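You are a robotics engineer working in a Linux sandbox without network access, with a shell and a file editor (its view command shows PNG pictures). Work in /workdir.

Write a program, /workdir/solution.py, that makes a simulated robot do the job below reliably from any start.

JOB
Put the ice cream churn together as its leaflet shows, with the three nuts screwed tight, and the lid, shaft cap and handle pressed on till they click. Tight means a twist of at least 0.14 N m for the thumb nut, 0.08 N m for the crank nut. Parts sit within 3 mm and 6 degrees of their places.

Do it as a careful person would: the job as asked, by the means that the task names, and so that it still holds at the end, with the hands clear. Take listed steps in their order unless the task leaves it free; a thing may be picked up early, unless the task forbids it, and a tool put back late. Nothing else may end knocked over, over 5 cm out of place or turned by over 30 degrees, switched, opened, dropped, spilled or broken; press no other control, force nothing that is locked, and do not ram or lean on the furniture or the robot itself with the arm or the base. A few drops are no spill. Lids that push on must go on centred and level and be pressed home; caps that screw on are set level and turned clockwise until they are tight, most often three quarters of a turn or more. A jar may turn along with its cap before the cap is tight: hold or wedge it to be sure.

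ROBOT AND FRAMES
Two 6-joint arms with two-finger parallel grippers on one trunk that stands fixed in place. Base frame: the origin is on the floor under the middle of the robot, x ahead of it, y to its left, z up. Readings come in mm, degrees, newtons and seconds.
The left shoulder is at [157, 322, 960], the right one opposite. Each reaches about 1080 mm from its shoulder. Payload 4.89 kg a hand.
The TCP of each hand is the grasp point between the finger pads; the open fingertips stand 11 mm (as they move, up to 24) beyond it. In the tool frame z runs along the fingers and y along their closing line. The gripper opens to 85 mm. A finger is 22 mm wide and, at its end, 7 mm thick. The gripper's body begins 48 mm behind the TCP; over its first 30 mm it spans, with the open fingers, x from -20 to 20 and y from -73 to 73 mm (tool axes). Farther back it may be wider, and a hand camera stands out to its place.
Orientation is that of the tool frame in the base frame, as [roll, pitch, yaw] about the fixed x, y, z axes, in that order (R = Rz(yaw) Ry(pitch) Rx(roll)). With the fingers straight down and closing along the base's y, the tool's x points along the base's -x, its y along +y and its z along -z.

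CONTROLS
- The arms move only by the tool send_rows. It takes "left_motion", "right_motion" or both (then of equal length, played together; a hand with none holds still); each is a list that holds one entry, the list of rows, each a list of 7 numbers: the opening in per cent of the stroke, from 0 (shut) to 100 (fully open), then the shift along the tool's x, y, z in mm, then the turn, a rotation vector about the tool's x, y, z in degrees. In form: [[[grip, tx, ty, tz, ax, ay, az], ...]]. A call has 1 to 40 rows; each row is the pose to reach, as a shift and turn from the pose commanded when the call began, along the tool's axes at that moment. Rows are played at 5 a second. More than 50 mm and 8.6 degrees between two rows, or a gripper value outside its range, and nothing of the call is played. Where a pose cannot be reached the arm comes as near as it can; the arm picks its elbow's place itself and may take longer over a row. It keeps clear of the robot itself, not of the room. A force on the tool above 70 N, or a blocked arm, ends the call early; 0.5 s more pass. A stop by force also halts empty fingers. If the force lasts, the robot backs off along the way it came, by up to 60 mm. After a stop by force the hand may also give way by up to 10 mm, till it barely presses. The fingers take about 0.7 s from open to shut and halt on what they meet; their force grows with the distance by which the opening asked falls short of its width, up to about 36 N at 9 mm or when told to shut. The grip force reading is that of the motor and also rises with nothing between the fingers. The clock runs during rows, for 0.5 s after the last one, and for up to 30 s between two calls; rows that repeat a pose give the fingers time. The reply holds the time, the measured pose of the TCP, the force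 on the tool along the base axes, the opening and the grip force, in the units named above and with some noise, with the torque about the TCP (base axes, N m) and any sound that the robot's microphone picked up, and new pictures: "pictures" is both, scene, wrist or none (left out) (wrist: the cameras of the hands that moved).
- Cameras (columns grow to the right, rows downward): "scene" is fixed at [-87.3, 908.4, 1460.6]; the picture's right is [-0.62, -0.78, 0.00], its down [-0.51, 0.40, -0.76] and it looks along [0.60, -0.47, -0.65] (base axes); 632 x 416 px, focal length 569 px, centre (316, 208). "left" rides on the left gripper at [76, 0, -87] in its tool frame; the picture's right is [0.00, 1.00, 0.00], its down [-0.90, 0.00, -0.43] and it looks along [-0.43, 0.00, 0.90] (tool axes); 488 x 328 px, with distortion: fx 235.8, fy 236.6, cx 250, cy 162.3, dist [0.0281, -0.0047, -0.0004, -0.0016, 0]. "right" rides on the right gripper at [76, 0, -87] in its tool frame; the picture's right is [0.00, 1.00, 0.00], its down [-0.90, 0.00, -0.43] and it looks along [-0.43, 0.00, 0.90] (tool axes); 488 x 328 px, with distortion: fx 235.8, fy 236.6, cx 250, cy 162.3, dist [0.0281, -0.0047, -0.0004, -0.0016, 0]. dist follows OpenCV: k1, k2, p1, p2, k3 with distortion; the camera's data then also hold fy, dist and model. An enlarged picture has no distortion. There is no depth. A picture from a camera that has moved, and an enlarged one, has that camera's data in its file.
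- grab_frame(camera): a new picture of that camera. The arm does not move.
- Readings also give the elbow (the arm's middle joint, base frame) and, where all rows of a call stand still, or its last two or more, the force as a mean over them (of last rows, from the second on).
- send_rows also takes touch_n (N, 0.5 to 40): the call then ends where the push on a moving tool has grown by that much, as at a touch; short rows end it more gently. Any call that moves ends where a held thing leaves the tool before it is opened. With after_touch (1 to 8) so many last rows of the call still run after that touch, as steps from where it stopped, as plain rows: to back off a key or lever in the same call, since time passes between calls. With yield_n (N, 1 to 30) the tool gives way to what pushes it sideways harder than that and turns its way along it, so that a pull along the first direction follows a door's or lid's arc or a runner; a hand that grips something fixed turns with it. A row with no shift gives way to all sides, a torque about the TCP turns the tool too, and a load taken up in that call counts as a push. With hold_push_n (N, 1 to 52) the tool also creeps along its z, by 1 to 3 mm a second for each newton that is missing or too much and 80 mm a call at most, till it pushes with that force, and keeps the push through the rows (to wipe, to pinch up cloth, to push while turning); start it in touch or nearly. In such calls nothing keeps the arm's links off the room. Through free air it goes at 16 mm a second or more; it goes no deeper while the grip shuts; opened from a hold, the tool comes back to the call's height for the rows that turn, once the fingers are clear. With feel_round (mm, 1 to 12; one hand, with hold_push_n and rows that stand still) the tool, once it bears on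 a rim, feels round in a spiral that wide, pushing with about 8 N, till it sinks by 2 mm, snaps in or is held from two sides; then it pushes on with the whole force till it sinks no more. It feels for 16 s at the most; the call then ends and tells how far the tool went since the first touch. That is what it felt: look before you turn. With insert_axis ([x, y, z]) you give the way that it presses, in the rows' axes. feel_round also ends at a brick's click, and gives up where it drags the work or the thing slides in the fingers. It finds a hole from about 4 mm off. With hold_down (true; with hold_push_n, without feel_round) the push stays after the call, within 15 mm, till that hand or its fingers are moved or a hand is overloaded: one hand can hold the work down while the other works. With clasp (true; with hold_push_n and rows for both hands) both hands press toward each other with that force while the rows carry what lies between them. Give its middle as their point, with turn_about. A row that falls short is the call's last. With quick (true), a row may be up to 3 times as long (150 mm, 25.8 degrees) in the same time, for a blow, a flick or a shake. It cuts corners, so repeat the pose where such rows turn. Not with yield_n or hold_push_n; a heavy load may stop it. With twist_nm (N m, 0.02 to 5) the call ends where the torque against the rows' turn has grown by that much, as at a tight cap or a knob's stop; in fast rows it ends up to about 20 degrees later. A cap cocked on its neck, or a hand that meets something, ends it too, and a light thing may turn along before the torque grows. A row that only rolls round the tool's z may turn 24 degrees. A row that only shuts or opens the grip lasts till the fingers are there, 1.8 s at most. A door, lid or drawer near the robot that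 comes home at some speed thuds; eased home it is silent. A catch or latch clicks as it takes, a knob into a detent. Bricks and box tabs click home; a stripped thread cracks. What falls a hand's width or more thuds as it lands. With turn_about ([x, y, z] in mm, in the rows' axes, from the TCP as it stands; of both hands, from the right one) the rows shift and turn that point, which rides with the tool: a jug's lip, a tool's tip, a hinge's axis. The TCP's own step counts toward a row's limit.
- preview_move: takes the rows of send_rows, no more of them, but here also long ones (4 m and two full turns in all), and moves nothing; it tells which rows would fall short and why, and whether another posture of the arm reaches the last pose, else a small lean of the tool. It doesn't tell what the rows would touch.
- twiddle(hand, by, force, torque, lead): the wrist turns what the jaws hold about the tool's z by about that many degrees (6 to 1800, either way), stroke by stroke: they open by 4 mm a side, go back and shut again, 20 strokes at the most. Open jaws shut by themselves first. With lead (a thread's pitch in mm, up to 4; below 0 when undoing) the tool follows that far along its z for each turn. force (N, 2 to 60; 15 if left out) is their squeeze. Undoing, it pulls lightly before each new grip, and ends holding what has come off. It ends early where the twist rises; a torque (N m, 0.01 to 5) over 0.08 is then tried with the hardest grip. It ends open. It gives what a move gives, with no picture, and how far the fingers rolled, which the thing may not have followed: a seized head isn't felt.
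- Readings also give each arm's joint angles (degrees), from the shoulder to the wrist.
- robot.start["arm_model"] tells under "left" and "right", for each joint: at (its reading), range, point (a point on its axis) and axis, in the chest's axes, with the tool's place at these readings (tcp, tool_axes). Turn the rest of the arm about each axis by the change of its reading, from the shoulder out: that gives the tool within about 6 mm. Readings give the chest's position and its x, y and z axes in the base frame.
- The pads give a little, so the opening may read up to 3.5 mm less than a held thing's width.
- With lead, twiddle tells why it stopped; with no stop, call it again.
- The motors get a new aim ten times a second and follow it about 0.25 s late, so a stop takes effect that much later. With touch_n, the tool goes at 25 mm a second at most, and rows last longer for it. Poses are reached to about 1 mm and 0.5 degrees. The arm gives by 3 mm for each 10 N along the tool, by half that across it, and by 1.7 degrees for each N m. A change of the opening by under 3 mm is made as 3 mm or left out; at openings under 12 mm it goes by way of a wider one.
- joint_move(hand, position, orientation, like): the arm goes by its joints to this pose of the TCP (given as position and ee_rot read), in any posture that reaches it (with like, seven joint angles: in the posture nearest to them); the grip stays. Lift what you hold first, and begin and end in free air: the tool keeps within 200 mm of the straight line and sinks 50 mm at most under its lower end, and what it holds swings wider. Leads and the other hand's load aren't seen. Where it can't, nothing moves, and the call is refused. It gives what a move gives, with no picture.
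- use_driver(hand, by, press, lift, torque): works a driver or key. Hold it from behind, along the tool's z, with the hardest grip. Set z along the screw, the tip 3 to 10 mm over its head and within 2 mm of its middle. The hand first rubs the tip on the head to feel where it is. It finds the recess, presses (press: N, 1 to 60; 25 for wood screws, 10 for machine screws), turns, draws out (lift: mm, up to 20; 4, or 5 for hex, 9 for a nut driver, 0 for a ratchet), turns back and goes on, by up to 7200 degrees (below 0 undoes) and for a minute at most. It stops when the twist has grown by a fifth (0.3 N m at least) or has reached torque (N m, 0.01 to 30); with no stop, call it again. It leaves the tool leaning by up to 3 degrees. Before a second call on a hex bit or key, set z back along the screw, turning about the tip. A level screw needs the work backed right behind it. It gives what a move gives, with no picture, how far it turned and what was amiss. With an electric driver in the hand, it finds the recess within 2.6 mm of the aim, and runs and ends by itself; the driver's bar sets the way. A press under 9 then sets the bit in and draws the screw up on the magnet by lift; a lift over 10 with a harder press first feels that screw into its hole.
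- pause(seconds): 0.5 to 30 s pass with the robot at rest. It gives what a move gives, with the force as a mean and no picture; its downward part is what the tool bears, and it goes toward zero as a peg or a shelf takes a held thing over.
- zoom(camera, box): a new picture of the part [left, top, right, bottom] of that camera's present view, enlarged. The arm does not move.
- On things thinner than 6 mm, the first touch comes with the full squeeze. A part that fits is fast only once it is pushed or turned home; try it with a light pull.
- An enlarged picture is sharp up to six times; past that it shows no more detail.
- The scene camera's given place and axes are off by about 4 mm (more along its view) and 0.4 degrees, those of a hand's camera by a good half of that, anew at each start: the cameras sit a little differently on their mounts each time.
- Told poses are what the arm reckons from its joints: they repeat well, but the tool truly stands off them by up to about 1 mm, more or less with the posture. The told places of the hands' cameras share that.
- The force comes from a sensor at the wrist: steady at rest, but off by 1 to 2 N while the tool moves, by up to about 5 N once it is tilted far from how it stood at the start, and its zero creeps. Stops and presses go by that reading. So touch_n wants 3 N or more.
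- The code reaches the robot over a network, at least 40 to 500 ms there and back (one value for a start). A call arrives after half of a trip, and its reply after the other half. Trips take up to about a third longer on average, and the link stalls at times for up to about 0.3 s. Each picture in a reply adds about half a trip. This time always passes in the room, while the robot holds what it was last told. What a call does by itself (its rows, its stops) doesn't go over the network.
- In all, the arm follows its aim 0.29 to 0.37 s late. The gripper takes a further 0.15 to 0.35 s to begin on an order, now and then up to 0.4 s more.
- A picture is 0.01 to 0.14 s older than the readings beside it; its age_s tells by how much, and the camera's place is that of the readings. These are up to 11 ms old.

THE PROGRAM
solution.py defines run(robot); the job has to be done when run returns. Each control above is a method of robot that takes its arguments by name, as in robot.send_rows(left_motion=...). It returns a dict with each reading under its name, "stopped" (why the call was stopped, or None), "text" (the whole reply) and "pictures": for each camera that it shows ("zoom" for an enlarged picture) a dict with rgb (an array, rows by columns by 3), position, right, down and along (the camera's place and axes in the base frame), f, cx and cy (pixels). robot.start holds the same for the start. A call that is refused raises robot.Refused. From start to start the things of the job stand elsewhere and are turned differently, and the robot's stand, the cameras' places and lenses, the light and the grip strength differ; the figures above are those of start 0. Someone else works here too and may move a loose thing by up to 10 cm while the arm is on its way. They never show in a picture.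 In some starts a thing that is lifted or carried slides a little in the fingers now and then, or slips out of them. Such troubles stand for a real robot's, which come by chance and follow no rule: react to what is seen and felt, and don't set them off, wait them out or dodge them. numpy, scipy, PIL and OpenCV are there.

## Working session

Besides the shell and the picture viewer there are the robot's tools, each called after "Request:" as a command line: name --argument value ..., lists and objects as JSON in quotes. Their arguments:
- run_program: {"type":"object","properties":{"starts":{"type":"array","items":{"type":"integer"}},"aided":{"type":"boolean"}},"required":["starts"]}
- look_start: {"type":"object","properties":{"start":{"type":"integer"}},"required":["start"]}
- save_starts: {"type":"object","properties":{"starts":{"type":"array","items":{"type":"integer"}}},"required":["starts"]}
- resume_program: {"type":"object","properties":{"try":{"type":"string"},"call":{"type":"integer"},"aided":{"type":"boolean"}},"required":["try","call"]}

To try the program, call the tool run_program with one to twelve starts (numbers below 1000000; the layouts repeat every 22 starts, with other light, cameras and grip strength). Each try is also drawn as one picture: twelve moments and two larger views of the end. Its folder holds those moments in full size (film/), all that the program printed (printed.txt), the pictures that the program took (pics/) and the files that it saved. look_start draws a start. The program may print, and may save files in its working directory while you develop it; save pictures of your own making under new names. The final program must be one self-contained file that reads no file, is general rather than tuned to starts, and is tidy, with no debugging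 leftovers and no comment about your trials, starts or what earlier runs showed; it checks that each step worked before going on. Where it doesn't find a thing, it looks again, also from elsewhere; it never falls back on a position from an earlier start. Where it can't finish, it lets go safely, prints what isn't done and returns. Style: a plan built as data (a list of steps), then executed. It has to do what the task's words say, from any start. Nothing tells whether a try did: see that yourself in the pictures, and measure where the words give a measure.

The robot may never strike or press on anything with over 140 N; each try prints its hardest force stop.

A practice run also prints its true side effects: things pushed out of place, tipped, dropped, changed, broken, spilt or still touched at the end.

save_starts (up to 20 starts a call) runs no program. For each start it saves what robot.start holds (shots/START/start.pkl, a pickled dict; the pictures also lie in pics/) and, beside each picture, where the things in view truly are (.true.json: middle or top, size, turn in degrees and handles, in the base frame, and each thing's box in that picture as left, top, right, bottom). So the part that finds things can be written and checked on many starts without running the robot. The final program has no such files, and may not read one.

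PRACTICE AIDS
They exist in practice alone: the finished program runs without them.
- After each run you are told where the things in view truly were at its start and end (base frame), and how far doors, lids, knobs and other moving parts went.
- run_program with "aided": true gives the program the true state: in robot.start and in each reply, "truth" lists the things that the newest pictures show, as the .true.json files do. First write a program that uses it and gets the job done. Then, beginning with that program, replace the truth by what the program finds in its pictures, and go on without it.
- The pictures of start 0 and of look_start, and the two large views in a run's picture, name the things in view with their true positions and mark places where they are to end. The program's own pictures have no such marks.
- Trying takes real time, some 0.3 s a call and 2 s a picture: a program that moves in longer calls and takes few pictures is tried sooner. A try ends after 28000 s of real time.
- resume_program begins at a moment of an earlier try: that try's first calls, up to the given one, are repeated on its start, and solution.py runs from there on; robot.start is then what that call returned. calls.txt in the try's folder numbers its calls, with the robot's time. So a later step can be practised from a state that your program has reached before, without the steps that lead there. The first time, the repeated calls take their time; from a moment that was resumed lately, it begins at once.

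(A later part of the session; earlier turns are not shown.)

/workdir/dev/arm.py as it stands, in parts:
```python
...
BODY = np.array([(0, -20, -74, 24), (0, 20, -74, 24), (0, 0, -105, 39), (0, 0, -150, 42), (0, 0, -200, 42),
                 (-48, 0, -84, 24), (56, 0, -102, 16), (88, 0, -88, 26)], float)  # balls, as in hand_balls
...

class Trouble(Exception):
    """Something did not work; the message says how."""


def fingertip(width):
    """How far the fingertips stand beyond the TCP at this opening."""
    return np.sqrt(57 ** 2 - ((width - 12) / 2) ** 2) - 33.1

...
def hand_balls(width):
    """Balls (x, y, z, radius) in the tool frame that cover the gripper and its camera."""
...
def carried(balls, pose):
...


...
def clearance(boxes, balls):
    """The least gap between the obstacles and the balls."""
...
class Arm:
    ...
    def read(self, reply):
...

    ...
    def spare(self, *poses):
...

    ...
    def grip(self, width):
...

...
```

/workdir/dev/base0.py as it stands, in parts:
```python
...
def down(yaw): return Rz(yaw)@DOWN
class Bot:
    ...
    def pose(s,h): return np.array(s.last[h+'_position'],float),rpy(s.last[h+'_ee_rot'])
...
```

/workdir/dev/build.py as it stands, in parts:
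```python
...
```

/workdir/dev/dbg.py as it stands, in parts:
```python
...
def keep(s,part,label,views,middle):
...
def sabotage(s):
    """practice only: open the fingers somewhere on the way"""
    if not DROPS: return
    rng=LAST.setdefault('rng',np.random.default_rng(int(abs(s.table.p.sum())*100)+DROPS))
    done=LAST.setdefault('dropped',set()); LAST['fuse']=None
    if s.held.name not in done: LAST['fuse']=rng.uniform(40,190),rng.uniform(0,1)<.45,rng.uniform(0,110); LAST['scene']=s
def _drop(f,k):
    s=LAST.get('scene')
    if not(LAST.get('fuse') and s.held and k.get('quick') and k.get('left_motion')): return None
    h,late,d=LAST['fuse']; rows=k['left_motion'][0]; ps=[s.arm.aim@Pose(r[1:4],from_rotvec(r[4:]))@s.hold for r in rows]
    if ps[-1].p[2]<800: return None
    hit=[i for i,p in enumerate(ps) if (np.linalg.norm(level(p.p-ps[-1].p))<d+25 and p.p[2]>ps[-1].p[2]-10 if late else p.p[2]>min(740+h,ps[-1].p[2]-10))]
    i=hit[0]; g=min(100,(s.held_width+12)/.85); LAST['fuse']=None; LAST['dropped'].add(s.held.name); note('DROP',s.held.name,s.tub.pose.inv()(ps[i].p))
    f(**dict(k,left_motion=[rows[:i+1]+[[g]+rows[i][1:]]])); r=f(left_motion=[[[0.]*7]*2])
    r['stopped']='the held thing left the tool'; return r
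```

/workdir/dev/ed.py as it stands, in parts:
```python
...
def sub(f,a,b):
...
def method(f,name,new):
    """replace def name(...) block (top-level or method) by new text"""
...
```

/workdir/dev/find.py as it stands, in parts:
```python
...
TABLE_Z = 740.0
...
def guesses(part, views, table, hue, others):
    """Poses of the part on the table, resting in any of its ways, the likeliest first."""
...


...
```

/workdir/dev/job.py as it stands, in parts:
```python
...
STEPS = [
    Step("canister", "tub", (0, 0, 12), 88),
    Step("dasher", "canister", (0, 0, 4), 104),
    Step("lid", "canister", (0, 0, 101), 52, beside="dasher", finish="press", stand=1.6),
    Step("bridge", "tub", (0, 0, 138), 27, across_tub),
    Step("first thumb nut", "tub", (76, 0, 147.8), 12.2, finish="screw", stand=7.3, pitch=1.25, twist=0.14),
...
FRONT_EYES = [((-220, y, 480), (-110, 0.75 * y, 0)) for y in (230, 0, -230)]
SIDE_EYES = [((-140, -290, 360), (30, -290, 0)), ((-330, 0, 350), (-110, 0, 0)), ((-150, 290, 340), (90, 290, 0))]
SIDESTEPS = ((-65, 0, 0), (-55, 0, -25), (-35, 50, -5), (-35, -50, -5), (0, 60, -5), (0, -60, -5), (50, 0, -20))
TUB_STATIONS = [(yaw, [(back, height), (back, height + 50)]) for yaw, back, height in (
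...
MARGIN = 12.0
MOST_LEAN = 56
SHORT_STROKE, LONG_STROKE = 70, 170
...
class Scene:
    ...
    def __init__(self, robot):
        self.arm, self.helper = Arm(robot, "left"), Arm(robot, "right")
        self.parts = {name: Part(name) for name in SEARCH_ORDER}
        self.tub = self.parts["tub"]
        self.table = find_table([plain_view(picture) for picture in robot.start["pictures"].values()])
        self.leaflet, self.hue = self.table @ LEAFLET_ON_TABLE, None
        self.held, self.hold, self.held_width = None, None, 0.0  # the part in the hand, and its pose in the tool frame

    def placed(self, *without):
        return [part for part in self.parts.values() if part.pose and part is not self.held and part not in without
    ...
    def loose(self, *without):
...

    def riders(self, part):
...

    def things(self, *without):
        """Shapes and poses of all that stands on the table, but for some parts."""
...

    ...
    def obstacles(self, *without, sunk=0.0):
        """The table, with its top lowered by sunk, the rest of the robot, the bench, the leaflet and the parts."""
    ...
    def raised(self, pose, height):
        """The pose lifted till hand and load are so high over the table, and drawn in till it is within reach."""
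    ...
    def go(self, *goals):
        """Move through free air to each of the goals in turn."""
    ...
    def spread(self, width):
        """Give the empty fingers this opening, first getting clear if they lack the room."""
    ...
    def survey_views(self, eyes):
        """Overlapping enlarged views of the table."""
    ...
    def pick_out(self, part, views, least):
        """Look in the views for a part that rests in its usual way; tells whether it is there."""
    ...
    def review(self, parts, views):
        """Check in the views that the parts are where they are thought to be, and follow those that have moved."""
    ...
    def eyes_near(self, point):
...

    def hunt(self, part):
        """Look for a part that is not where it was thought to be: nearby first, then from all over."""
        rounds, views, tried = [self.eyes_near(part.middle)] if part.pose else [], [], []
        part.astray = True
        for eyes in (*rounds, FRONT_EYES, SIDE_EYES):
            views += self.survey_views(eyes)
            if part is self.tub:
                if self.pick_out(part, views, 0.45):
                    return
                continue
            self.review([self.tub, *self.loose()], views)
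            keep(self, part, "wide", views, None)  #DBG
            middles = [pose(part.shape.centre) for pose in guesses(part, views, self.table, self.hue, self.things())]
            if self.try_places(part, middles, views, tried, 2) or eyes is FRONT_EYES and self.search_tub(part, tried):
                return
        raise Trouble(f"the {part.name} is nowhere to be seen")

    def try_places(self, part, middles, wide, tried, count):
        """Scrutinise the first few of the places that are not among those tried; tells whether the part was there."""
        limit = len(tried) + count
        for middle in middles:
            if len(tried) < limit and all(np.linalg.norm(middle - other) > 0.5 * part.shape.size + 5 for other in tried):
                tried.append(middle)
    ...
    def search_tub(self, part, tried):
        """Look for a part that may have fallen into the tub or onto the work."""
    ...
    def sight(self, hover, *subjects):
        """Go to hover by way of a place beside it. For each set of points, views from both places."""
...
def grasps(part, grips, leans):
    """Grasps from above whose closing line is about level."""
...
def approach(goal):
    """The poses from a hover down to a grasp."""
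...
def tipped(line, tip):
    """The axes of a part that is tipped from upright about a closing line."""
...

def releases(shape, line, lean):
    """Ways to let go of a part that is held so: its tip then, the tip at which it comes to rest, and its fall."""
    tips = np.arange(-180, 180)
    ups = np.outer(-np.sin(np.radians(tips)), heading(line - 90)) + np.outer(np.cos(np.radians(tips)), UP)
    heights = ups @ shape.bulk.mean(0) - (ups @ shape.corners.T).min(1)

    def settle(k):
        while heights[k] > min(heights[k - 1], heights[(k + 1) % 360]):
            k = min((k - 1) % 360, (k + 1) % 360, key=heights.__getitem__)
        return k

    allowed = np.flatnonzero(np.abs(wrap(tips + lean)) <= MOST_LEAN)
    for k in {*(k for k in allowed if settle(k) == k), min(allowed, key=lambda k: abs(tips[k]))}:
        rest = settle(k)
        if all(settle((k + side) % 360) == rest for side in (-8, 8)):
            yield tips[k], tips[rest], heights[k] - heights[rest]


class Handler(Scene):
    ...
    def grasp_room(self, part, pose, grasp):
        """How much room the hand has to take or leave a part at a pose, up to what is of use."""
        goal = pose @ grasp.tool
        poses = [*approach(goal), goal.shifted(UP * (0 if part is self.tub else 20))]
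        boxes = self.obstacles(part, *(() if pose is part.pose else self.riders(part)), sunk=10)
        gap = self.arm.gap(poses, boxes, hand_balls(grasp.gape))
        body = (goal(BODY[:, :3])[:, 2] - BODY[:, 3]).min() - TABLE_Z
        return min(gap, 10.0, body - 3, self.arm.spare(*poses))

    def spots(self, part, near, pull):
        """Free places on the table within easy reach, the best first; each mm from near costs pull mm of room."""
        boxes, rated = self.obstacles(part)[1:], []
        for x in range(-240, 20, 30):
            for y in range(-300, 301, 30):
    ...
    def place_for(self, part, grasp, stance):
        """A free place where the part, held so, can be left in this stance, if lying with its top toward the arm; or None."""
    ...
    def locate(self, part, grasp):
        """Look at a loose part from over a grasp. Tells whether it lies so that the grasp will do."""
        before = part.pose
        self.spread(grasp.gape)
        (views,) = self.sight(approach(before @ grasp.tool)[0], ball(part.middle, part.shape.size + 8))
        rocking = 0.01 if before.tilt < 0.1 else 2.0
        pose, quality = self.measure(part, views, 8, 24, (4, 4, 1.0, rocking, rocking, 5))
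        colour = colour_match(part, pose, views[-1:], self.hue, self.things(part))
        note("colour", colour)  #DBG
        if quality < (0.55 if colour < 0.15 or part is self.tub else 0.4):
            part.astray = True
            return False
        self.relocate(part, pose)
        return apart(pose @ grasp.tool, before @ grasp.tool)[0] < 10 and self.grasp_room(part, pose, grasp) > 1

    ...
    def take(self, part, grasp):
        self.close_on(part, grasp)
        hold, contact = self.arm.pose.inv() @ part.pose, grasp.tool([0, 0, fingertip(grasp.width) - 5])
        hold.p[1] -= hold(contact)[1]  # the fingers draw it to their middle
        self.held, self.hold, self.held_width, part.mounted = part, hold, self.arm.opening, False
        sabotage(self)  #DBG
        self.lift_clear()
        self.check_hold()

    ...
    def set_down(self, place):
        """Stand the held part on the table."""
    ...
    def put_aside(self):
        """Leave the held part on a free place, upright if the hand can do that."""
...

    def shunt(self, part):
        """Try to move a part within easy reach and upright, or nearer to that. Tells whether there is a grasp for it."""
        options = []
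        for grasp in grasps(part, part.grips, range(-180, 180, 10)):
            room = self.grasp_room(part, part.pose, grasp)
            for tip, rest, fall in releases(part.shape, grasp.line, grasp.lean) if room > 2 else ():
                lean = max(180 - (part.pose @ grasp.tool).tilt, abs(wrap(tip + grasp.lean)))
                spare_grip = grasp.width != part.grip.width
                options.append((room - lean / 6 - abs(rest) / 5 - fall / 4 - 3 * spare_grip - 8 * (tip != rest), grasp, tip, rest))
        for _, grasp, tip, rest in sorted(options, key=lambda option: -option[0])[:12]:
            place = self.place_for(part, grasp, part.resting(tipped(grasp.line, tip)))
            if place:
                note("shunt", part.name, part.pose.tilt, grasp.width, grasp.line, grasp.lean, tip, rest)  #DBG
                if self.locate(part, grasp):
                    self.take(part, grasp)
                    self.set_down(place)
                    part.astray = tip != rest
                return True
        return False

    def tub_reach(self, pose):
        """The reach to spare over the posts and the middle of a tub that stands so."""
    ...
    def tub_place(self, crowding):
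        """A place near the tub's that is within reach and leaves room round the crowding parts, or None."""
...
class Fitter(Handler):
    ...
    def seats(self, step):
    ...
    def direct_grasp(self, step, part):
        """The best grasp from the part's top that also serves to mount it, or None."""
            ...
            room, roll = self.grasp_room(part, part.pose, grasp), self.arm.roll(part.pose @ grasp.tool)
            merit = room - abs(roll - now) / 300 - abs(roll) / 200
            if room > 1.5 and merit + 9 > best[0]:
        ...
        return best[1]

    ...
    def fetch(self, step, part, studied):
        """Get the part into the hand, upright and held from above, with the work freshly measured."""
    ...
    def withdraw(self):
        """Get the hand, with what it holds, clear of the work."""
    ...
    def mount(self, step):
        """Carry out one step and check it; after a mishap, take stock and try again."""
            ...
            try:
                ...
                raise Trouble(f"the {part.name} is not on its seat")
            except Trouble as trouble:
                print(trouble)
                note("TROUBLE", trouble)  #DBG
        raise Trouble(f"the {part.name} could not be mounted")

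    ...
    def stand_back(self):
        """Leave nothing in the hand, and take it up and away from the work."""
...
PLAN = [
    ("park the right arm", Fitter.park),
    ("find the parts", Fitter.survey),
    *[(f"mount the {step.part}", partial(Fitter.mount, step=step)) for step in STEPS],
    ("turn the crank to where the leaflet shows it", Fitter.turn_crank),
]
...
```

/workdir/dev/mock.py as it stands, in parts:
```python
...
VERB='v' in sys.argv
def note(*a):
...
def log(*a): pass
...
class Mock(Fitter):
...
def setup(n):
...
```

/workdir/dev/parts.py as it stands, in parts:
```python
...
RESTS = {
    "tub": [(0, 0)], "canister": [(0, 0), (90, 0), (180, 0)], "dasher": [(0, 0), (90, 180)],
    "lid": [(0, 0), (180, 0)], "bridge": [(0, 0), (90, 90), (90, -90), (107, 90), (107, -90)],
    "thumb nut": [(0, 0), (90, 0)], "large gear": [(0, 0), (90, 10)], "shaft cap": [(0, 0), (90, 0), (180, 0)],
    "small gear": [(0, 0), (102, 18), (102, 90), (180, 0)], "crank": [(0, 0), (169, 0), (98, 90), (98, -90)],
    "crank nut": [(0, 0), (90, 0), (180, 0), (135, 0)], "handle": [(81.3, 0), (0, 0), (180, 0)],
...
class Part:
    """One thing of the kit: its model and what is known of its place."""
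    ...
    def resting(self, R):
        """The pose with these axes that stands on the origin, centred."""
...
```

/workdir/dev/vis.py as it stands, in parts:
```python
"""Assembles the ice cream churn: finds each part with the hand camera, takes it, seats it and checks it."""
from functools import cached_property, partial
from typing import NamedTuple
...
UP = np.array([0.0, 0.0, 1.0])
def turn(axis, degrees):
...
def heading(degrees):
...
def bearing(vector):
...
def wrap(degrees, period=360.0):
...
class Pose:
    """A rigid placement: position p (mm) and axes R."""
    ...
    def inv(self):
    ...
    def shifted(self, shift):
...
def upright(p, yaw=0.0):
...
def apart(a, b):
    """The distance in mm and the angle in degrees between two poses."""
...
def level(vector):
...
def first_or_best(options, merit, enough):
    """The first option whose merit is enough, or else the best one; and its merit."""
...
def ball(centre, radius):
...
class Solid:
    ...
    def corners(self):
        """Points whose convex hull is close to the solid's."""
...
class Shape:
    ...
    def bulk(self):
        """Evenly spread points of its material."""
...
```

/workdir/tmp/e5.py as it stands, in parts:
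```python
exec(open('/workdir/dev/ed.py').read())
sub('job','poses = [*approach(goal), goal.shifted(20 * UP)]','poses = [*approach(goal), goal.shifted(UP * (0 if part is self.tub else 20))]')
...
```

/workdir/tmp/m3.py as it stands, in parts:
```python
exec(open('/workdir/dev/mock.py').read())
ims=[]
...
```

```bash
cd /workdir; cp dev/job.py tmp/job_v5.py; cat > tmp/e.py <<'E'
exec(open('/workdir/dev/ed.py').read())
sub('vis','from functools import cached_property, partial','from functools import cache, cached_property, partial')
sub('arm','''class Trouble(Exception):
    """Something did not work; the message says how."""
''','''class Trouble(Exception):
    """Something did not work; the message says how."""


class Lost(Trouble):
    """A part cannot be found, so that trying again is of no use."""
''')
sub('job','MOST_LEAN = 56','MOST_LEAN = 72')
sub('job','''# the part in the hand, and its pose in the tool frame
''','''# the part in the hand, and its pose in the tool frame
        self.misses = []  # the grasps tried since a part was last taken: where the part seemed to be, and the tool's pose
''')
method('job','hunt','''
    def hunt(self, part):
        """Look for a part that is not where it was thought to be: nearby first, then from all over, then from lower down."""
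        nearby, places = [self.eyes_near(part.middle)] if part.pose else [], [place for place, _ in self.misses]
        mirages = [place for place in places if sum(np.linalg.norm(place - other) < 10 for other in places) > 2]
        part.astray = True
        for rounds, tried in (((*nearby, FRONT_EYES, SIDE_EYES), mirages), ((LOW_EYES, *nearby), [])):
            views = []
            for eyes in rounds:
                views += self.survey_views(eyes)
                if part is self.tub:
                    if self.pick_out(part, views, 0.45):
                        return
                    continue
                self.review([self.tub, *self.loose()], views)
                keep(self, part, "wide", views, None)  #DBG
                middles = [pose(part.shape.centre) for pose in guesses(part, views, self.table, self.hue, self.things())]
                if self.try_places(part, middles, views, tried, 2) or (
                        eyes in (FRONT_EYES, LOW_EYES) and self.search_tub(part, tried)):
                    return
        raise Lost(f"the {part.name} is nowhere to be seen")
''')
sub('job','''SIDESTEPS = ''','''LOW_EYES = [((-90, y, 370), (-50, y, 0)) for y in (-270, -90, 90, 270)]
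SIDESTEPS = ''')
method('job','releases','''
@cache
def toppling(shape, line):
    """For each whole degree of tip about a closing line: the height of the part's centre of mass, and where it comes to rest."""
    tips = np.radians(np.arange(360))
    ups = np.outer(-np.sin(tips), heading(line - 90)) + np.outer(np.cos(tips), UP)
    heights = ups @ shape.bulk.mean(0) - (ups @ shape.corners.T).min(1)

    def settle(tip):
        while heights[tip] > min(heights[tip - 1], heights[(tip + 1) % 360]):
            tip = min((tip - 1) % 360, (tip + 1) % 360, key=heights.__getitem__)
        return tip
    return heights, [settle(tip) for tip in range(360)]


def headroom(tool, gape):
    """The room that the hand has over a table top at height 0. The fingertips may just about touch it."""
    balls = carried(hand_balls(gape), tool)
    gaps = balls[:, 2] - balls[:, 3]
    return min(gaps.min() + 10, gaps[-len(BODY):].min() - 3)


def best_release(part, grasp):
    """How to let go of a part so that it ends nearest to upright: the cost of that, its stance, and whether it stays so."""
    (heights, rests), options = toppling(part.shape, grasp.line), []
    for tip, rest in enumerate(rests):
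        lean = abs(wrap(tip + grasp.lean))
        if lean <= MOST_LEAN and (tip == rest or tip % 4 == 0) and rests[tip - 6] == rest == rests[(tip + 6) % 360]:
            options.append((abs(wrap(rest)) / 5 + (heights[tip] - heights[rest]) / 4 + 8 * (tip != rest) + (lean / 25) ** 2, tip))
    for cost, tip in sorted(options):
        stance = part.resting(tipped(grasp.line, tip))
        if headroom(stance @ grasp.tool, grasp.gape) > 5:
            return cost, stance, tip == rests[tip]
    return np.inf, None, False
''')
sub('job','''        boxes = self.obstacles(part, *(() if pose is part.pose else self.riders(part)), sunk=10)
        gap = self.arm.gap(poses, boxes, hand_balls(grasp.gape))
        body = (goal(BODY[:, :3])[:, 2] - BODY[:, 3]).min() - TABLE_Z
        return min(gap, 10.0, body - 3, self.arm.spare(*poses))
''','''        boxes = self.obstacles(part, *(() if pose is part.pose else self.riders(part)), sunk=10)
        gap = self.arm.gap(poses, boxes, hand_balls(grasp.gape))
        return min(gap, 10.0, headroom(goal.shifted(-TABLE_Z * UP), grasp.gape), self.arm.spare(*poses))

    def doubt(self, part, grasp):
        """What speaks against a grasp because one like it has come to nothing."""
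        gaps = [apart(tool, part.pose @ grasp.tool) for _, tool in self.misses]
        return 6 * sum(distance < 10 and angle < 25 for distance, angle in gaps)
''')
sub('job','''        before = part.pose
        self.spread(grasp.gape)
        (views,) = self.sight(approach(before @ grasp.tool)[0], ball(part.middle, part.shape.size + 8))
''','''        before = part.pose
        self.misses.append((part.middle, before @ grasp.tool))
        self.spread(grasp.gape)
        hover, _ = first_or_best((before @ grasp.tool @ Pose([0, 0, -back]) for back in (55, 70, 85, 100)), self.free, 2)
        (views,) = self.sight(hover or before @ grasp.tool, ball(part.middle, part.shape.size + 8))
''')
sub('job','''self.held, self.hold, self.held_width, part.mounted = part, hold, self.arm.opening, False
''','''self.held, self.hold, self.held_width, part.mounted, self.misses = part, hold, self.arm.opening, False, []
''')
method('job','shunt','''
    def shunt(self, part):
        """Try to move a part within easy reach and upright, or nearer to that. Tells whether there is a grasp for it."""
        options = []
        for grasp in grasps(part, part.grips, range(-180, 180, 10)):
            room = self.grasp_room(part, part.pose, grasp)
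            if room > 2:
                cost, stance, steady = best_release(part, grasp)
                cost += ((180 - (part.pose @ grasp.tool).tilt) / 25) ** 2 + 3 * (grasp.width != part.grip.width)
                options.append((cost + self.doubt(part, grasp) - room, grasp, stance, steady))
        for _, grasp, stance, steady in sorted(options, key=lambda option: option[0])[:12]:
            place = stance and self.place_for(part, grasp, stance)
            if place:
                note("shunt", part.name, part.pose.tilt, grasp.width, grasp.line, grasp.lean, 180 - (part.pose @ grasp.tool).tilt, "->", stance.tilt, steady, 180 - (place @ grasp.tool).tilt)  #DBG
                if self.locate(part, grasp):
                    self.take(part, grasp)
                    self.set_down(place)
                    part.astray = not steady
                return True
        return False
''')
sub('job','merit = room - abs(roll - now) / 300 - abs(roll) / 200','merit = room - abs(roll - now) / 300 - abs(roll) / 200 - self.doubt(part, grasp)')
sub('job','''            except Trouble as trouble:
                print(trouble)
''','''            except Lost:
                raise
            except Trouble as trouble:
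                print(trouble)
''')
E
python3 tmp/e.py; cat dev/mock.py | head -100
```

```text
"""dry run of the plan with perfect vision: python3 dev/mock.py starts..."""
import sys
exec(open('/workdir/dev/tools.py').read())
VERB='v' in sys.argv
def note(*a):
    if VERB: print('>>',*map(_f_,a))
def log(*a): pass
def show(*a): pass
def colour_match(*a): return 1.0
def fit(shape,pose,*a,**k): return pose,.9
class V:
    def __init__(s): s.blockers=[]; s.tool=Pose()
class Robot:
    class Refused(Exception): pass
    def __init__(s,n):
        s.start=pickle.load(open(f'/workdir/shots/{n}/start.pkl','rb')); s.t=0; s.calls=0; s.pics=0
        s.pose={h:Pose(s.start[h+'_position'],turn('xyz',s.start[h+'_ee_rot'])) for h in('left','right')}
        s.open=85.; s.floor=-1; s.between=0; s.twist=None; s.mz=0; s.text=''; s.fz=0; s.travel=0
    def reply(s,stopped=None):
        r={'stopped':stopped,'text':s.text,'time_s':s.t}
        for h,p in s.pose.items():
            r.update({h+'_position':p.p,h+'_ee_rot':Rotation.from_matrix(p.R).as_euler('xyz',degrees=True),h+'_opening':s.open,h+'_ft_force':[0,0,s.fz],h+'_moment':[0,0,s.mz]})
        return r
    def pause(s,seconds): s.t+=seconds+.3; s.calls+=1; return s.reply()
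    def send_rows(s,left_motion=None,right_motion=None,quick=False,touch_n=None,twist_nm=None,**k):
        h='left' if left_motion else 'right'; rows=(left_motion or right_motion)[0]; base=s.pose[h]; last=base; s.calls+=1; s.t+=.8
        assert 0<len(rows)<=40
        ps=[base@Pose(r[1:4],from_rotvec(r[4:])) for r in rows]
        for a,b in zip([base]+ps,ps):
            d,an=apart(a,b); rv=rotvec(a.R.T@b.R); m=3 if quick else 1
            lim=8.6*m if np.hypot(*rv[:2])>.05 or d>.5 else max(24,8.6*m)
            assert d<=50*m and an<=lim,('row too long',d,an,quick)
        for r,p in zip(rows,ps):
            d,_=apart(last,p); s.t+=max(.2,d/25 if touch_n else 0)
            if h=='left':
                if s.f.arm.spare(p)<-3: print('   out of reach',s.f.arm.spare(p),p.p,s.label)
                if s.f.held: s.travel+=d
                s.open=max(r[0]*.85,s.between)
                if touch_n and p.p[2]<s.floor:
                    s.pose[h]=Pose([*p.p[:2],s.floor],p.R); return s.reply('touch row\'s line')
                if not touch_n and p.p[2]<s.floor-8: s.text='heard: snap'
                if s.twist is not None and r[0]==0:
                    s.twist-=max(0,-wrap(p.yaw-last.yaw))
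                    if s.twist<0:
                        s.mz=.3 if not twist_nm else 0
                        if twist_nm: s.pose[h]=p; return s.reply('twist')
            s.pose[h]=last=p
        r=s.reply(); s.text=''; return r
class Mock(Fitter):
    def measure(s,part,*a,**k): return part.pose,.9
    def check_hold(s): s.arm.robot.pics+=1
    def hunt(s,part): raise RuntimeError('hunt '+part.name)
    def close_on(s,part,g):
        r=s.arm.robot; r.between=g.width-1; tool=g.tool; s.log.append(part.name+(f'/{180-(part.pose@tool).tilt:.0f}' if (part.pose@tool).tilt<179 else '')+('*' if g.width!=part.grip.width else ''))
        super().close_on(part,g)
        if part is s.tub: r.between=0; s.log.append('DRAG from %s'%s.tub.pose.p.round())
    def let_go(s,slack): super().let_go(slack); s.arm.robot.between=0; s.arm.robot.floor=-1
    def set_down(s,place): s.arm.robot.floor=(place@s.hold.inv()).p[2]; super().set_down(place)
    def insert(s,step,seat):
        s.arm.robot.floor=(seat@s.hold.inv()).p[2]+step.stand; super().insert(step,seat); s.parts[step.part].pose=seat.shifted(UP*step.stand)
    def press(s,step,part):
        s.arm.robot.floor=s.top_of(part)[2]+fingertip(12); super().press(step,part); s.arm.robot.floor=-1
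    def screw(s,step,part):
        r=s.arm.robot; r.between=part.grip.width; r.twist=step.stand/step.pitch*360; super().screw(step,part); r.twist=None; r.between=0; r.mz=0
    def sweep(s,*a): w=super().sweep(*a); s.log.append(f'sw{w[1]-w[0]}'); return w
    def take_stock(s,*a): raise RuntimeError('trouble')
    def offset(s,step,part):
        part.pose=Pose(s.seats(step)[0].p,part.pose.R); return super().offset(step,part)
def look(s,points): s.robot.pics+=1; return V()
Arm.look=look
def setup(n):
    r=Robot(n); f=Mock(r); r.f=f; f.log=[]; r.label=''
    L=pickle.load(open('/workdir/tmp/leaf.pkl','rb'))[n%22]; f.table=Pose(*L[:2]); f.leaflet=Pose(*L[2:])
    seen={}
    for c in('scene','left','right'):
        d=json.load(open(f'/workdir/shots/{n}/pics/000_{c}.true.json'))
        for t in d['things']: seen[t['name'],tuple(t['centre'])]=t
    for t in seen.values():
        name,pose=truth_pose(t)
        if name=='thumb nut': name='second thumb nut' if f.parts['first thumb nut'].pose else 'first thumb nut'
        if name in f.parts: f.parts[name].pose,f.parts[name].astray=pose,False
    for p in f.parts.values():
        if p.pose is None:
            p.pose=f.table@upright([0,0,0]); p.pose=upright(f.spots(p,f.table.p,.02)[3])@p.rests[0]; p.astray=False; f.log.append('(no '+p.name+')')
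    f.arm.play(f.arm.line(f.arm.aim,f.raised(Pose(f.table([-200,0,300]),tool_axes(f.table.yaw)),180)))
    return r,f
def dry(n,prep=None):
    r,f=setup(n); t=time.process_time()
    if prep: prep(f)
    try:
        for step in STEPS: r.label=step.part; f.mount(step)
        r.label='turn'; f.turn_crank(); res='OK'
    except (Trouble,RuntimeError) as e: res='FAIL '+r.label+': '+str(e)
    print(n,res,f't{r.t:.0f} calls{r.calls} pics{r.pics} carry{r.travel:.0f} cpu{time.process_time()-t:.0f}',[x for x in f.log if x not in f.parts],f.tub.pose.p[:2].round(),flush=True)
    return f
if sys.argv[0].endswith('mock.py'):
    for n in sys.argv[1:]:
        if n.isdigit(): dry(int(n))
```

```bash
cd /workdir; cat > dev/t_stand.py <<'E'
"""dry run: every part in every rest at random places -> can it be fetched?  python3 dev/t_stand.py seed count [names]"""
import sys
exec(open('/workdir/dev/mock.py').read())
_show=show
rng=np.random.default_rng(int(sys.argv[1])); only=[a.replace('_',' ') for a in sys.argv[3:] if a!='v']
def hunt(s,part):
    if getattr(s,'fell',None) is not None: part.pose=s.fell; s.fell=None
    part.astray=False; s.log.append('hunt')
    s.go(s.raised(s.arm.aim,240))
Mock.hunt=hunt
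_sd=Mock.set_down
def set_down(s,place):
    part=s.held; g=s.hold.inv(); _sd(s,place); s.log.append(f'>{place.tilt:.0f}')
    line=round(bearing(g.R[:,1])); h,rests=toppling(part.shape,line); ax=place.R@heading(line)
    tip=min(range(360),key=lambda t:np.linalg.norm(tipped(line,t)[2]-place.R[2]))
    if abs(wrap(rests[tip]-tip))>1:
        R=place.R@tipped(line,tip).T@tipped(line,rests[tip]); s.fell=Pose([*place.p[:2],TABLE_Z])@part.resting(R); s.log.append(f'fell{s.fell.tilt:.0f}')
Mock.set_down=set_down
def take_stock(s,step,part):
    if s.held: s.withdraw(); s.put_aside()
Mock.take_stock=take_stock
tot={}
for k in range(int(sys.argv[2])):
  for i,step in enumerate(STEPS):
    if step.part=='second thumb nut' or only and step.part not in only: continue
    for j in range(len(Part(step.part).rests)):
        n=int(rng.integers(22)); r,f=setup(n); part=f.parts[step.part]
        if f.tub_reach(f.tub.pose)<10: f.tub.pose=f.tub_place(f.loose()) or f.tub.pose
        for st in STEPS[:i]: p=f.parts[st.part]; p.pose,p.mounted=f.seats(st)[0],True
        while True:
            d=rng.normal(0,170,3)*[1,1,0]; pose=upright(f.tub.pose.p+d,rng.uniform(0,360))@part.rests[j]; x,y,_=f.table.inv()(pose.p)
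            if -285<x<40 and abs(y)<360 and clearance(f.obstacles(part)[1:],carried(part.shape.balls,pose))>1 and np.linalg.norm(d)>70: break
        part.pose=pose; f.log=[]; t=time.process_time(); res='OK'; tr=[]
        for a in range(4):
            try:
                if a: f.take_stock(step,part)
                f.fetch(step,part,True); break
            except Trouble as e: tr.append(str(e)[:45])
        else: res='FAIL'
        tot.setdefault((step.part,RESTS[part.kind][j]),[]).append(res=='OK')
        if res!='OK' or tr or len(f.log)>6 or VERB: print(res,n,step.part,RESTS[part.kind][j],f'x{x:.0f} y{y:.0f} r{np.linalg.norm(level(pose.p-f.arm.base)):.0f} dtub{np.linalg.norm(d):.0f} cpu{time.process_time()-t:.0f}',' '.join(f.log).replace(step.part,'P')[:130],sorted(set(tr)),flush=True)
print(sum(map(sum,tot.values())),'of',sum(map(len,tot.values())))
E
(python3 dev/t_stand.py 1 1 > tmp/o1.txt 2>&1 &) ; python3 dev/t_stand.py 2 1 > tmp/o2.txt 2>&1; sleep 20; cut -c1-260 tmp/o1.txt tmp/o2.txt | head -60
```

```text
OK 6 bridge (90, 90) x-120 y-191 r468 dtub170 cpu4 small gear >0 P/10* >64 fell0 hunt P []
FAIL 7 bridge (107, -90) x-72 y-228 r728 dtub235 cpu15 large gear >0 tub/55* DRAG from [676.  -8. 740.] hunt hunt hunt ['the bridge cannot be taken where it lies']
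OK 1 shaft cap (180, 0) x-73 y50 r732 dtub77 cpu8 tub/55* DRAG from [646. -77. 740.] P/40 >90 P/20 >48 fell0 hunt P []
OK 17 small gear (180, 0) x-172 y-271 r462 dtub263 cpu3 P/40 >101 P/21 >36 fell0 hunt P []
OK 18 crank nut (180, 0) x-140 y-90 r655 dtub125 cpu6 P/40 >90 P/20 >48 fell0 hunt P []
OK 20 crank nut (135, 0) x-218 y-134 r578 dtub221 cpu4 P/55 >135 P/35 >48 fell0 hunt P []
OK 20 handle (180, 0) x-102 y-169 r692 dtub157 cpu6 P/20 >148 fell82 hunt P/42 >0 P []
33 of 34
OK 11 lid (180, 0) x-148 y-285 r645 dtub269 cpu6 P/50* >90 P/40* >4 fell0 hunt P []
OK 4 shaft cap (180, 0) x-251 y140 r621 dtub260 cpu6 P/40 >90 P/20 >48 fell0 hunt P []
OK 9 small gear (102, 18) x-13 y106 r842 dtub100 cpu3 tub/55* DRAG from [762.  37. 740.] P/38* >102 P/28 >36 fell0 hunt P []
OK 7 small gear (180, 0) x-113 y-65 r683 dtub91 cpu3 P/40 >102 P/32 >36 fell0 hunt P []
OK 13 crank nut (180, 0) x-172 y-108 r634 dtub101 cpu6 P/40 >90 P/20 >48 fell0 hunt P []
OK 2 handle (180, 0) x-200 y-87 r595 dtub175 cpu6 P/20 >148 fell82 hunt P/32 >0 P []
34 of 34
```

```bash
cd /workdir; cat > tmp/e.py <<'E'
exec(open('/workdir/dev/ed.py').read())
sub('job','''    (heights, rests), options = toppling(part.shape, grasp.line), []
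    for tip, rest in enumerate(rests):
        lean = abs(wrap(tip + grasp.lean))
''','''    rests, options = toppling(part.shape, grasp.line), []
    for tip, rest in enumerate(rests):
        lean, fall = abs(wrap(tip + grasp.lean)), abs(wrap(tip - rest))
''')
sub('job','''options.append((abs(wrap(rest)) / 5 + (heights[tip] - heights[rest]) / 4 + 8 * (tip != rest) + (lean / 25) ** 2, tip))''',
'''options.append((abs(wrap(rest)) / 2.5 + fall / 6 + 5 * (fall > 0) + (lean / 25) ** 2, tip))''')
sub('job','''    return heights, [settle(tip) for tip in range(360)]''','''    return [settle(tip) for tip in range(360)]''')
sub('job','''"""For each whole degree of tip about a closing line: the height of the part's centre of mass, and where it comes to rest."""''','''"""For each whole degree of tip about a closing line, the tip at which the part comes to rest."""''')
sub('t_stand','h,rests=toppling','rests=toppling')
sub('t_stand',"len(f.log)>6","len(f.log)>8")
E
python3 tmp/e.py; (python3 dev/t_stand.py 3 4 > tmp/o1.txt 2>&1 &) ; timeout 560 python3 dev/t_stand.py 4 4 > tmp/o2.txt 2>&1; cut -c1-260 tmp/o1.txt tmp/o2.txt | head -60
```

```text
FAIL 3 bridge (107, 90) x-40 y-203 r752 dtub190 cpu17 tub/55* DRAG from [695.  30. 740.] small gear >0 tub/55* DRAG from [719.  36. 740.] hunt hunt hunt ['the bridge cannot be taken where it lies']
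OK 15 crank nut (135, 0) x-26 y-17 r857 dtub99 cpu5 P/25 >135 P/25 >90 P/40 >8 fell0 hunt P []
FAIL 1 handle (81.3, 0) x11 y345 r909 dtub355 cpu0 hunt hunt hunt ['the handle cannot be taken where it lies']
OK 4 handle (180, 0) x-160 y-33 r642 dtub86 cpu10 tub/55* DRAG from [649.   5. 740.] P/50 >92 fell82 hunt P/42 >0 P []
OK 10 shaft cap (90, 0) x-5 y82 r783 dtub99 cpu6 tub/55* DRAG from [662.  57. 740.] P/10 >90 P/30 >24 fell0 hunt P []
OK 1 crank nut (90, 0) x36 y58 r842 dtub100 cpu10 tub/55* DRAG from [646. -77. 740.] tub/55* DRAG from [622. -83. 740.] P/10 >48 fell0 hunt P ['there is no clear way for the arm']
134 of 136
OK 18 shaft cap (180, 0) x36 y49 r855 dtub103 cpu6 P/50 >92 fell90 hunt P/50 >4 fell0 hunt P []
FAIL 15 shaft cap (90, 0) x29 y-13 r910 dtub129 cpu2 tub/55* DRAG from [730.  -5. 740.] hunt hunt hunt ['the shaft cap cannot be taken where it lies']
OK 15 crank nut (135, 0) x18 y-5 r902 dtub132 cpu7 tub/55* DRAG from [730.  -5. 740.] P/5 >90 P/20 >32 fell0 hunt P []
OK 6 handle (180, 0) x-237 y-85 r341 dtub209 cpu6 P/50 >92 fell82 hunt P/22 >8 fell0 hunt P []
OK 6 bridge (107, -90) x-92 y-200 r497 dtub166 cpu7 handle/32 >0 small gear/20 >0 P/3* >60 fell0 hunt P []
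OK 6 crank nut (135, 0) x-105 y-84 r473 dtub91 cpu5 P/25 >135 P/15 >90 P/20 >20 fell0 hunt P []
135 of 136
```

```bash
cd /workdir; cat > tmp/e.py <<'E'
exec(open('/workdir/dev/ed.py').read())
sub('dbg','''    done=LAST.setdefault('dropped',set()); LAST['fuse']=None
    if s.held.name not in done: LAST''','''    todo=LAST.setdefault('todo',{st.part:int(rng.uniform()<DROPP[0]) if i<6 else int(rng.uniform()<DROPP[1])+int(rng.uniform()<DROPP[2]) for i,st in enumerate(STEPS)}); LAST['fuse']=None
    if todo[s.held.name]>0: LAST''')
sub('dbg',"LAST['dropped'].add(s.held.name)","LAST['todo'][s.held.name]-=1")
sub('dbg',"DROPS=0\n","DROPS=0\nDROPP=(.35,1,.3)\n")
E
python3 tmp/e.py
cat > dev/x_quick.py <<'E'
FLIP=()
def _mount(self,step):
    part=self.parts[step.part]
    if step.part in FLIP:
        LAST.setdefault('todo',{st.part:0 for st in STEPS}) if not DROPS else None
        part.pose=part.pose@Pose([0,0,part.shape.height],turn('x',180))
    try: self.mount(step)
    except Trouble as t:
        note('FAILED',step.part,t); print('FAILED',step.part,t)
        if step.finish=='' and 'nut' not in step.part or step.part=='lid': raise
        self.stand_back(); part.pose=None; part.mounted=False; part.astray=True
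def _quick():
    for i,s in enumerate(STEPS):
        if s.finish=='screw' and s.part not in FLIP:
            STEPS[i]=s._replace(finish='',stand=0,entry=s.entry-s.stand,seat=(*s.seat[:2],s.seat[2]+s.stand))
        PLAN[i+2]=(PLAN[i+2][0],partial(_mount,step=STEPS[i]))
    PLAN.pop()
_run=run
def run(robot):
    _quick()
    _run(robot)
E
echo "FLIP=('first thumb nut','large gear')" > dev/x_flip.py
python3 dev/build.py drops2 dev/x_quick.py dev/x_flip.py
```

```text
2294 lines
```

Request:
run_program --starts '[5,8,10,11]' --aided true

```text
start 5: the program ran to its end; ended at 4137 s after 2347 calls; force stops 0; side effects: none; picture: runs/024_start5/film.png
truly, at the start (base frame, mm): churn tub middle [775.0, 55.0, 820.0], turned -128.0 degrees; churn canister middle [931.0, 168.0, 794.0], turned -137.0 degrees; churn dasher middle [997.0, 280.0, 814.0], turned -159.0 degrees; gear bridge middle [617.0, 124.0, 770.0], turned 41.0 degrees; large gear middle [741.0, 252.0, 745.0], turned 143.0 degrees; small gear middle [506.0, 13.0, 760.0], turned -94.0 degrees; churn crank middle [611.0, -12.0, 753.0], turned 39.0 degrees; canister lid middle [845.0, 298.0, 751.0], turned -37.0 degrees; thumb nut middle [758.0, 355.0, 747.0], turned 171.0 degrees; thumb nut middle [528.0, 144.0, 747.0], turned -83.0 degrees; shaft cap middle [581.0, 179.0, 747.0], turned 177.0 degrees; crank nut middle [428.0, -24.0, 748.0], turned 19.0 degrees; crank handle middle [650.0, -156.0, 752.0], turned -155.0 degrees; churn leaflet middle [940.0, -77.0, 873.0], turned -134.0 degrees
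truly, at the end (base frame, mm): churn tub middle [797.0, 68.0, 820.0], turned -115.0 degrees; churn canister middle [798.0, 68.0, 806.0], turned -124.0 degrees; churn dasher middle [794.0, 73.0, 831.0], turned -147.0 degrees; gear bridge middle [797.0, 68.0, 908.0], turned -115.0 degrees; large gear middle [797.0, 67.0, 893.0], turned 100.0 degrees; small gear middle [782.0, 36.0, 908.0], turned -108.0 degrees; churn crank middle [814.0, 43.0, 926.0], turned 11.0 degrees; canister lid middle [798.0, 68.0, 864.0], turned -39.0 degrees; thumb nut middle [766.0, -2.0, 902.0], turned 147.0 degrees; thumb nut middle [822.0, 274.0, 747.0], turned 23.0 degrees; shaft cap middle [770.0, 102.0, 771.0], turned -131.0 degrees; crank nut middle [782.0, 36.0, 943.0], turned 142.0 degrees; crank handle middle [631.0, -130.0, 758.0], turned -157.0 degrees; churn leaflet middle [940.0, -77.0, 873.0], turned -134.0 degrees
the first thumb nut slipped out of the fingers
the first thumb nut has missed its seat
the first thumb nut has missed its seat
the first thumb nut has missed its seat
the first thumb nut has missed its seat
the first thumb nut has missed its seat
the first thumb nut has missed its seat
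the first thumb nut has missed its seat
FAILED first thumb nut the first thumb nut could not be mounted
the large gear slipped out of the fingers
the large gear slipped out of the fingers
the shaft cap slipped out of the fingers
FAILED shaft cap the shaft cap is nowhere to be seen
the small gear slipped out of the fingers
the crank slipped out of the fingers
the crank slipped out of the fingers
the crank nut slipped out of the fingers
the crank nut slipped out of the fingers
the handle could not be taken
the handle could not be taken
the handle could not be taken
the handle could not be taken
the handle could not be taken
the handle could not be taken
the handle could not be taken
the handle could not be taken
FAILED handle the handle could not be mounted
The churn is put together.

start 8: the program ran to its end; ended at 1582 s after 881 calls; force stops 0; side effects: none; picture: runs/024_start8/film.png
truly, at the start (base frame, mm): churn tub middle [607.0, 535.0, 820.0], turned -3.0 degrees; churn canister middle [401.0, 653.0, 794.0], turned 97.0 degrees; churn dasher middle [437.0, 763.0, 814.0], turned -43.0 degrees; gear bridge middle [390.0, 395.0, 770.0], turned -85.0 degrees; large gear middle [505.0, 659.0, 745.0], turned -21.0 degrees; small gear middle [619.0, 167.0, 760.0], turned -160.0 degrees; churn crank middle [447.0, 146.0, 753.0], turned -27.0 degrees; canister lid middle [538.0, 758.0, 751.0], turned 96.0 degrees; thumb nut middle [437.0, 558.0, 747.0], turned -16.0 degrees; thumb nut middle [584.0, 311.0, 747.0], turned -29.0 degrees; shaft cap middle [702.0, 690.0, 747.0], turned -7.0 degrees; crank nut middle [363.0, 180.0, 748.0], turned -35.0 degrees; crank handle middle [495.0, 260.0, 752.0], turned 115.0 degrees
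truly, at the end (base frame, mm): churn tub middle [606.0, 534.0, 820.0], turned -4.0 degrees; churn canister middle [606.0, 535.0, 806.0], turned 70.0 degrees; churn dasher middle [599.0, 532.0, 830.0], turned -74.0 degrees; gear bridge middle [605.0, 534.0, 908.0], turned 176.0 degrees; large gear middle [605.0, 534.0, 893.0], turned 46.0 degrees; small gear middle [553.0, 341.0, 752.0], turned -143.0 degrees; churn crank middle [447.0, 146.0, 753.0], turned -27.0 degrees; canister lid middle [606.0, 535.0, 864.0], turned 72.0 degrees; thumb nut middle [530.0, 539.0, 895.0], turned 17.0 degrees; thumb nut middle [682.0, 530.0, 902.0], turned -7.0 degrees; shaft cap middle [605.0, 534.0, 905.0], turned -39.0 degrees; crank nut middle [363.0, 180.0, 748.0], turned -35.0 degrees; crank handle middle [495.0, 260.0, 752.0], turned 115.0 degrees; churn leaflet middle [816.0, 419.0, 873.0], turned -90.0 degrees
the dasher is not on its seat
the lid slipped out of the fingers
the first thumb nut slipped out of the fingers
the large gear slipped out of the fingers
the shaft cap slipped out of the fingers
the shaft cap slipped out of the fingers
the small gear slipped out of the fingers
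the fingers met something on their way to the small gear
the fingers met something on their way to the small gear
the fingers missed the small gear
the fingers met something on their way to the small gear
the fingers missed the small gear
the fingers missed the small gear
the fingers met something on their way to the small gear
FAILED small gear the small gear could not be mounted
Stopped: the small gear could not be mounted. Not done: mount the small gear; mount the crank; mount the crank nut; mount the handle.

start 10: the program ran to its end; ended at 469 s after 195 calls; force stops 0; side effects: none; picture: runs/024_start10/film.png
truly, at the start (base frame, mm): churn tub middle [662.0, 57.0, 820.0], turned -136.0 degrees; churn canister middle [829.0, 124.0, 794.0], turned -140.0 degrees; churn dasher middle [917.0, 216.0, 814.0], turned 170.0 degrees; gear bridge middle [586.0, 240.0, 770.0], turned -142.0 degrees; large gear middle [732.0, 234.0, 745.0], turned -179.0 degrees; small gear middle [717.0, -33.0, 760.0], turned -88.0 degrees; churn crank middle [470.0, -96.0, 753.0], turned -63.0 degrees; canister lid middle [789.0, 318.0, 751.0], turned -62.0 degrees; thumb nut middle [739.0, 464.0, 747.0], turned -7.0 degrees; thumb nut middle [539.0, 91.0, 747.0], turned -120.0 degrees; shaft cap middle [674.0, 321.0, 747.0], turned -60.0 degrees; crank nut middle [455.0, 55.0, 748.0], turned -51.0 degrees; crank handle middle [438.0, -9.0, 753.0], turned -20.0 degrees; churn leaflet middle [836.0, -118.0, 873.0], turned -135.0 degrees
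truly, at the end (base frame, mm): churn tub middle [662.0, 57.0, 820.0], turned -136.0 degrees; churn canister middle [662.0, 57.0, 806.0], turned -156.0 degrees; churn dasher middle [780.0, 184.0, 775.0], turned 109.0 degrees; gear bridge middle [586.0, 240.0, 770.0], turned -142.0 degrees; large gear middle [732.0, 234.0, 745.0], turned -179.0 degrees; small gear middle [717.0, -33.0, 760.0], turned -88.0 degrees; churn crank middle [470.0, -96.0, 753.0], turned -63.0 degrees; canister lid middle [789.0, 318.0, 751.0], turned -62.0 degrees; thumb nut middle [739.0, 464.0, 747.0], turned -7.0 degrees; thumb nut middle [539.0, 91.0, 747.0], turned -120.0 degrees; shaft cap middle [674.0, 321.0, 747.0], turned -60.0 degrees; crank nut middle [455.0, 55.0, 748.0], turned -51.0 degrees; crank handle middle [438.0, -9.0, 753.0], turned -20.0 degrees
the dasher slipped out of the fingers
FAILED dasher the dasher is nowhere to be seen
Stopped: the dasher is nowhere to be seen. Not done: mount the dasher; mount the lid; mount the bridge; mount the first thumb nut; mount the second thumb nut; mount the large gear; mount the shaft cap; mount the small gear; mount the crank; mount the crank nut; mount the handle.

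start 11: the program ran to its end; ended at 2952 s after 1569 calls; force stops 0; side effects: none; picture: runs/024_start11/film.png
truly, at the start (base frame, mm): churn tub middle [706.0, 63.0, 820.0], turned -130.0 degrees; churn canister middle [887.0, 149.0, 794.0], turned -34.0 degrees; churn dasher middle [997.0, 252.0, 814.0], turned -31.0 degrees; gear bridge middle [620.0, 175.0, 770.0], turned -119.0 degrees; large gear middle [779.0, 201.0, 745.0], turned 5.0 degrees; small gear middle [462.0, 75.0, 760.0], turned 59.0 degrees; churn crank middle [565.0, -198.0, 753.0], turned -101.0 degrees; canister lid middle [833.0, 392.0, 751.0], turned 1.0 degrees; thumb nut middle [915.0, 236.0, 747.0], turned 131.0 degrees; thumb nut middle [832.0, -13.0, 747.0], turned 108.0 degrees; shaft cap middle [959.0, 200.0, 747.0], turned -118.0 degrees; crank nut middle [713.0, -112.0, 748.0], turned -115.0 degrees; crank handle middle [527.0, -28.0, 752.0], turned 101.0 degrees
truly, at the end (base frame, mm): churn tub middle [708.0, 83.0, 820.0], turned -104.0 degrees; churn canister middle [709.0, 82.0, 806.0], turned -11.0 degrees; churn dasher middle [707.0, 75.0, 831.0], turned -17.0 degrees; gear bridge middle [708.0, 82.0, 908.0], turned -104.0 degrees; large gear middle [709.0, 81.0, 893.0], turned -77.0 degrees; small gear middle [700.0, 47.0, 908.0], turned 132.0 degrees; churn crank middle [709.0, 78.0, 927.0], turned 72.0 degrees; canister lid middle [709.0, 82.0, 864.0], turned 0.0 degrees; thumb nut middle [676.0, -17.0, 747.0], turned 113.0 degrees; shaft cap middle [709.0, 82.0, 905.0], turned 21.0 degrees; crank nut middle [700.0, 48.0, 943.0], turned -147.0 degrees; crank handle middle [720.0, 112.0, 938.0], turned -132.0 degrees; churn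 leaflet middle [915.0, -116.0, 873.0], turned -135.0 degrees
the lid slipped out of the fingers
the bridge slipped out of the fingers
the first thumb nut has missed its seat
the first thumb nut has missed its seat
the first thumb nut has missed its seat
the first thumb nut has missed its seat
the first thumb nut has missed its seat
the first thumb nut has missed its seat
the first thumb nut has missed its seat
the first thumb nut has missed its seat
FAILED first thumb nut the first thumb nut could not be mounted
the second thumb nut slipped out of the fingers
the second thumb nut has missed its seat
the second thumb nut has missed its seat
the large gear slipped out of the fingers
the large gear slipped out of the fingers
the shaft cap slipped out of the fingers
the small gear slipped out of the fingers
the small gear slipped out of the fingers
the crank slipped out of the fingers
the crank slipped out of the fingers
the crank nut slipped out of the fingers
the crank nut slipped out of the fingers
the handle slipped out of the fingers
The churn is put together.
```

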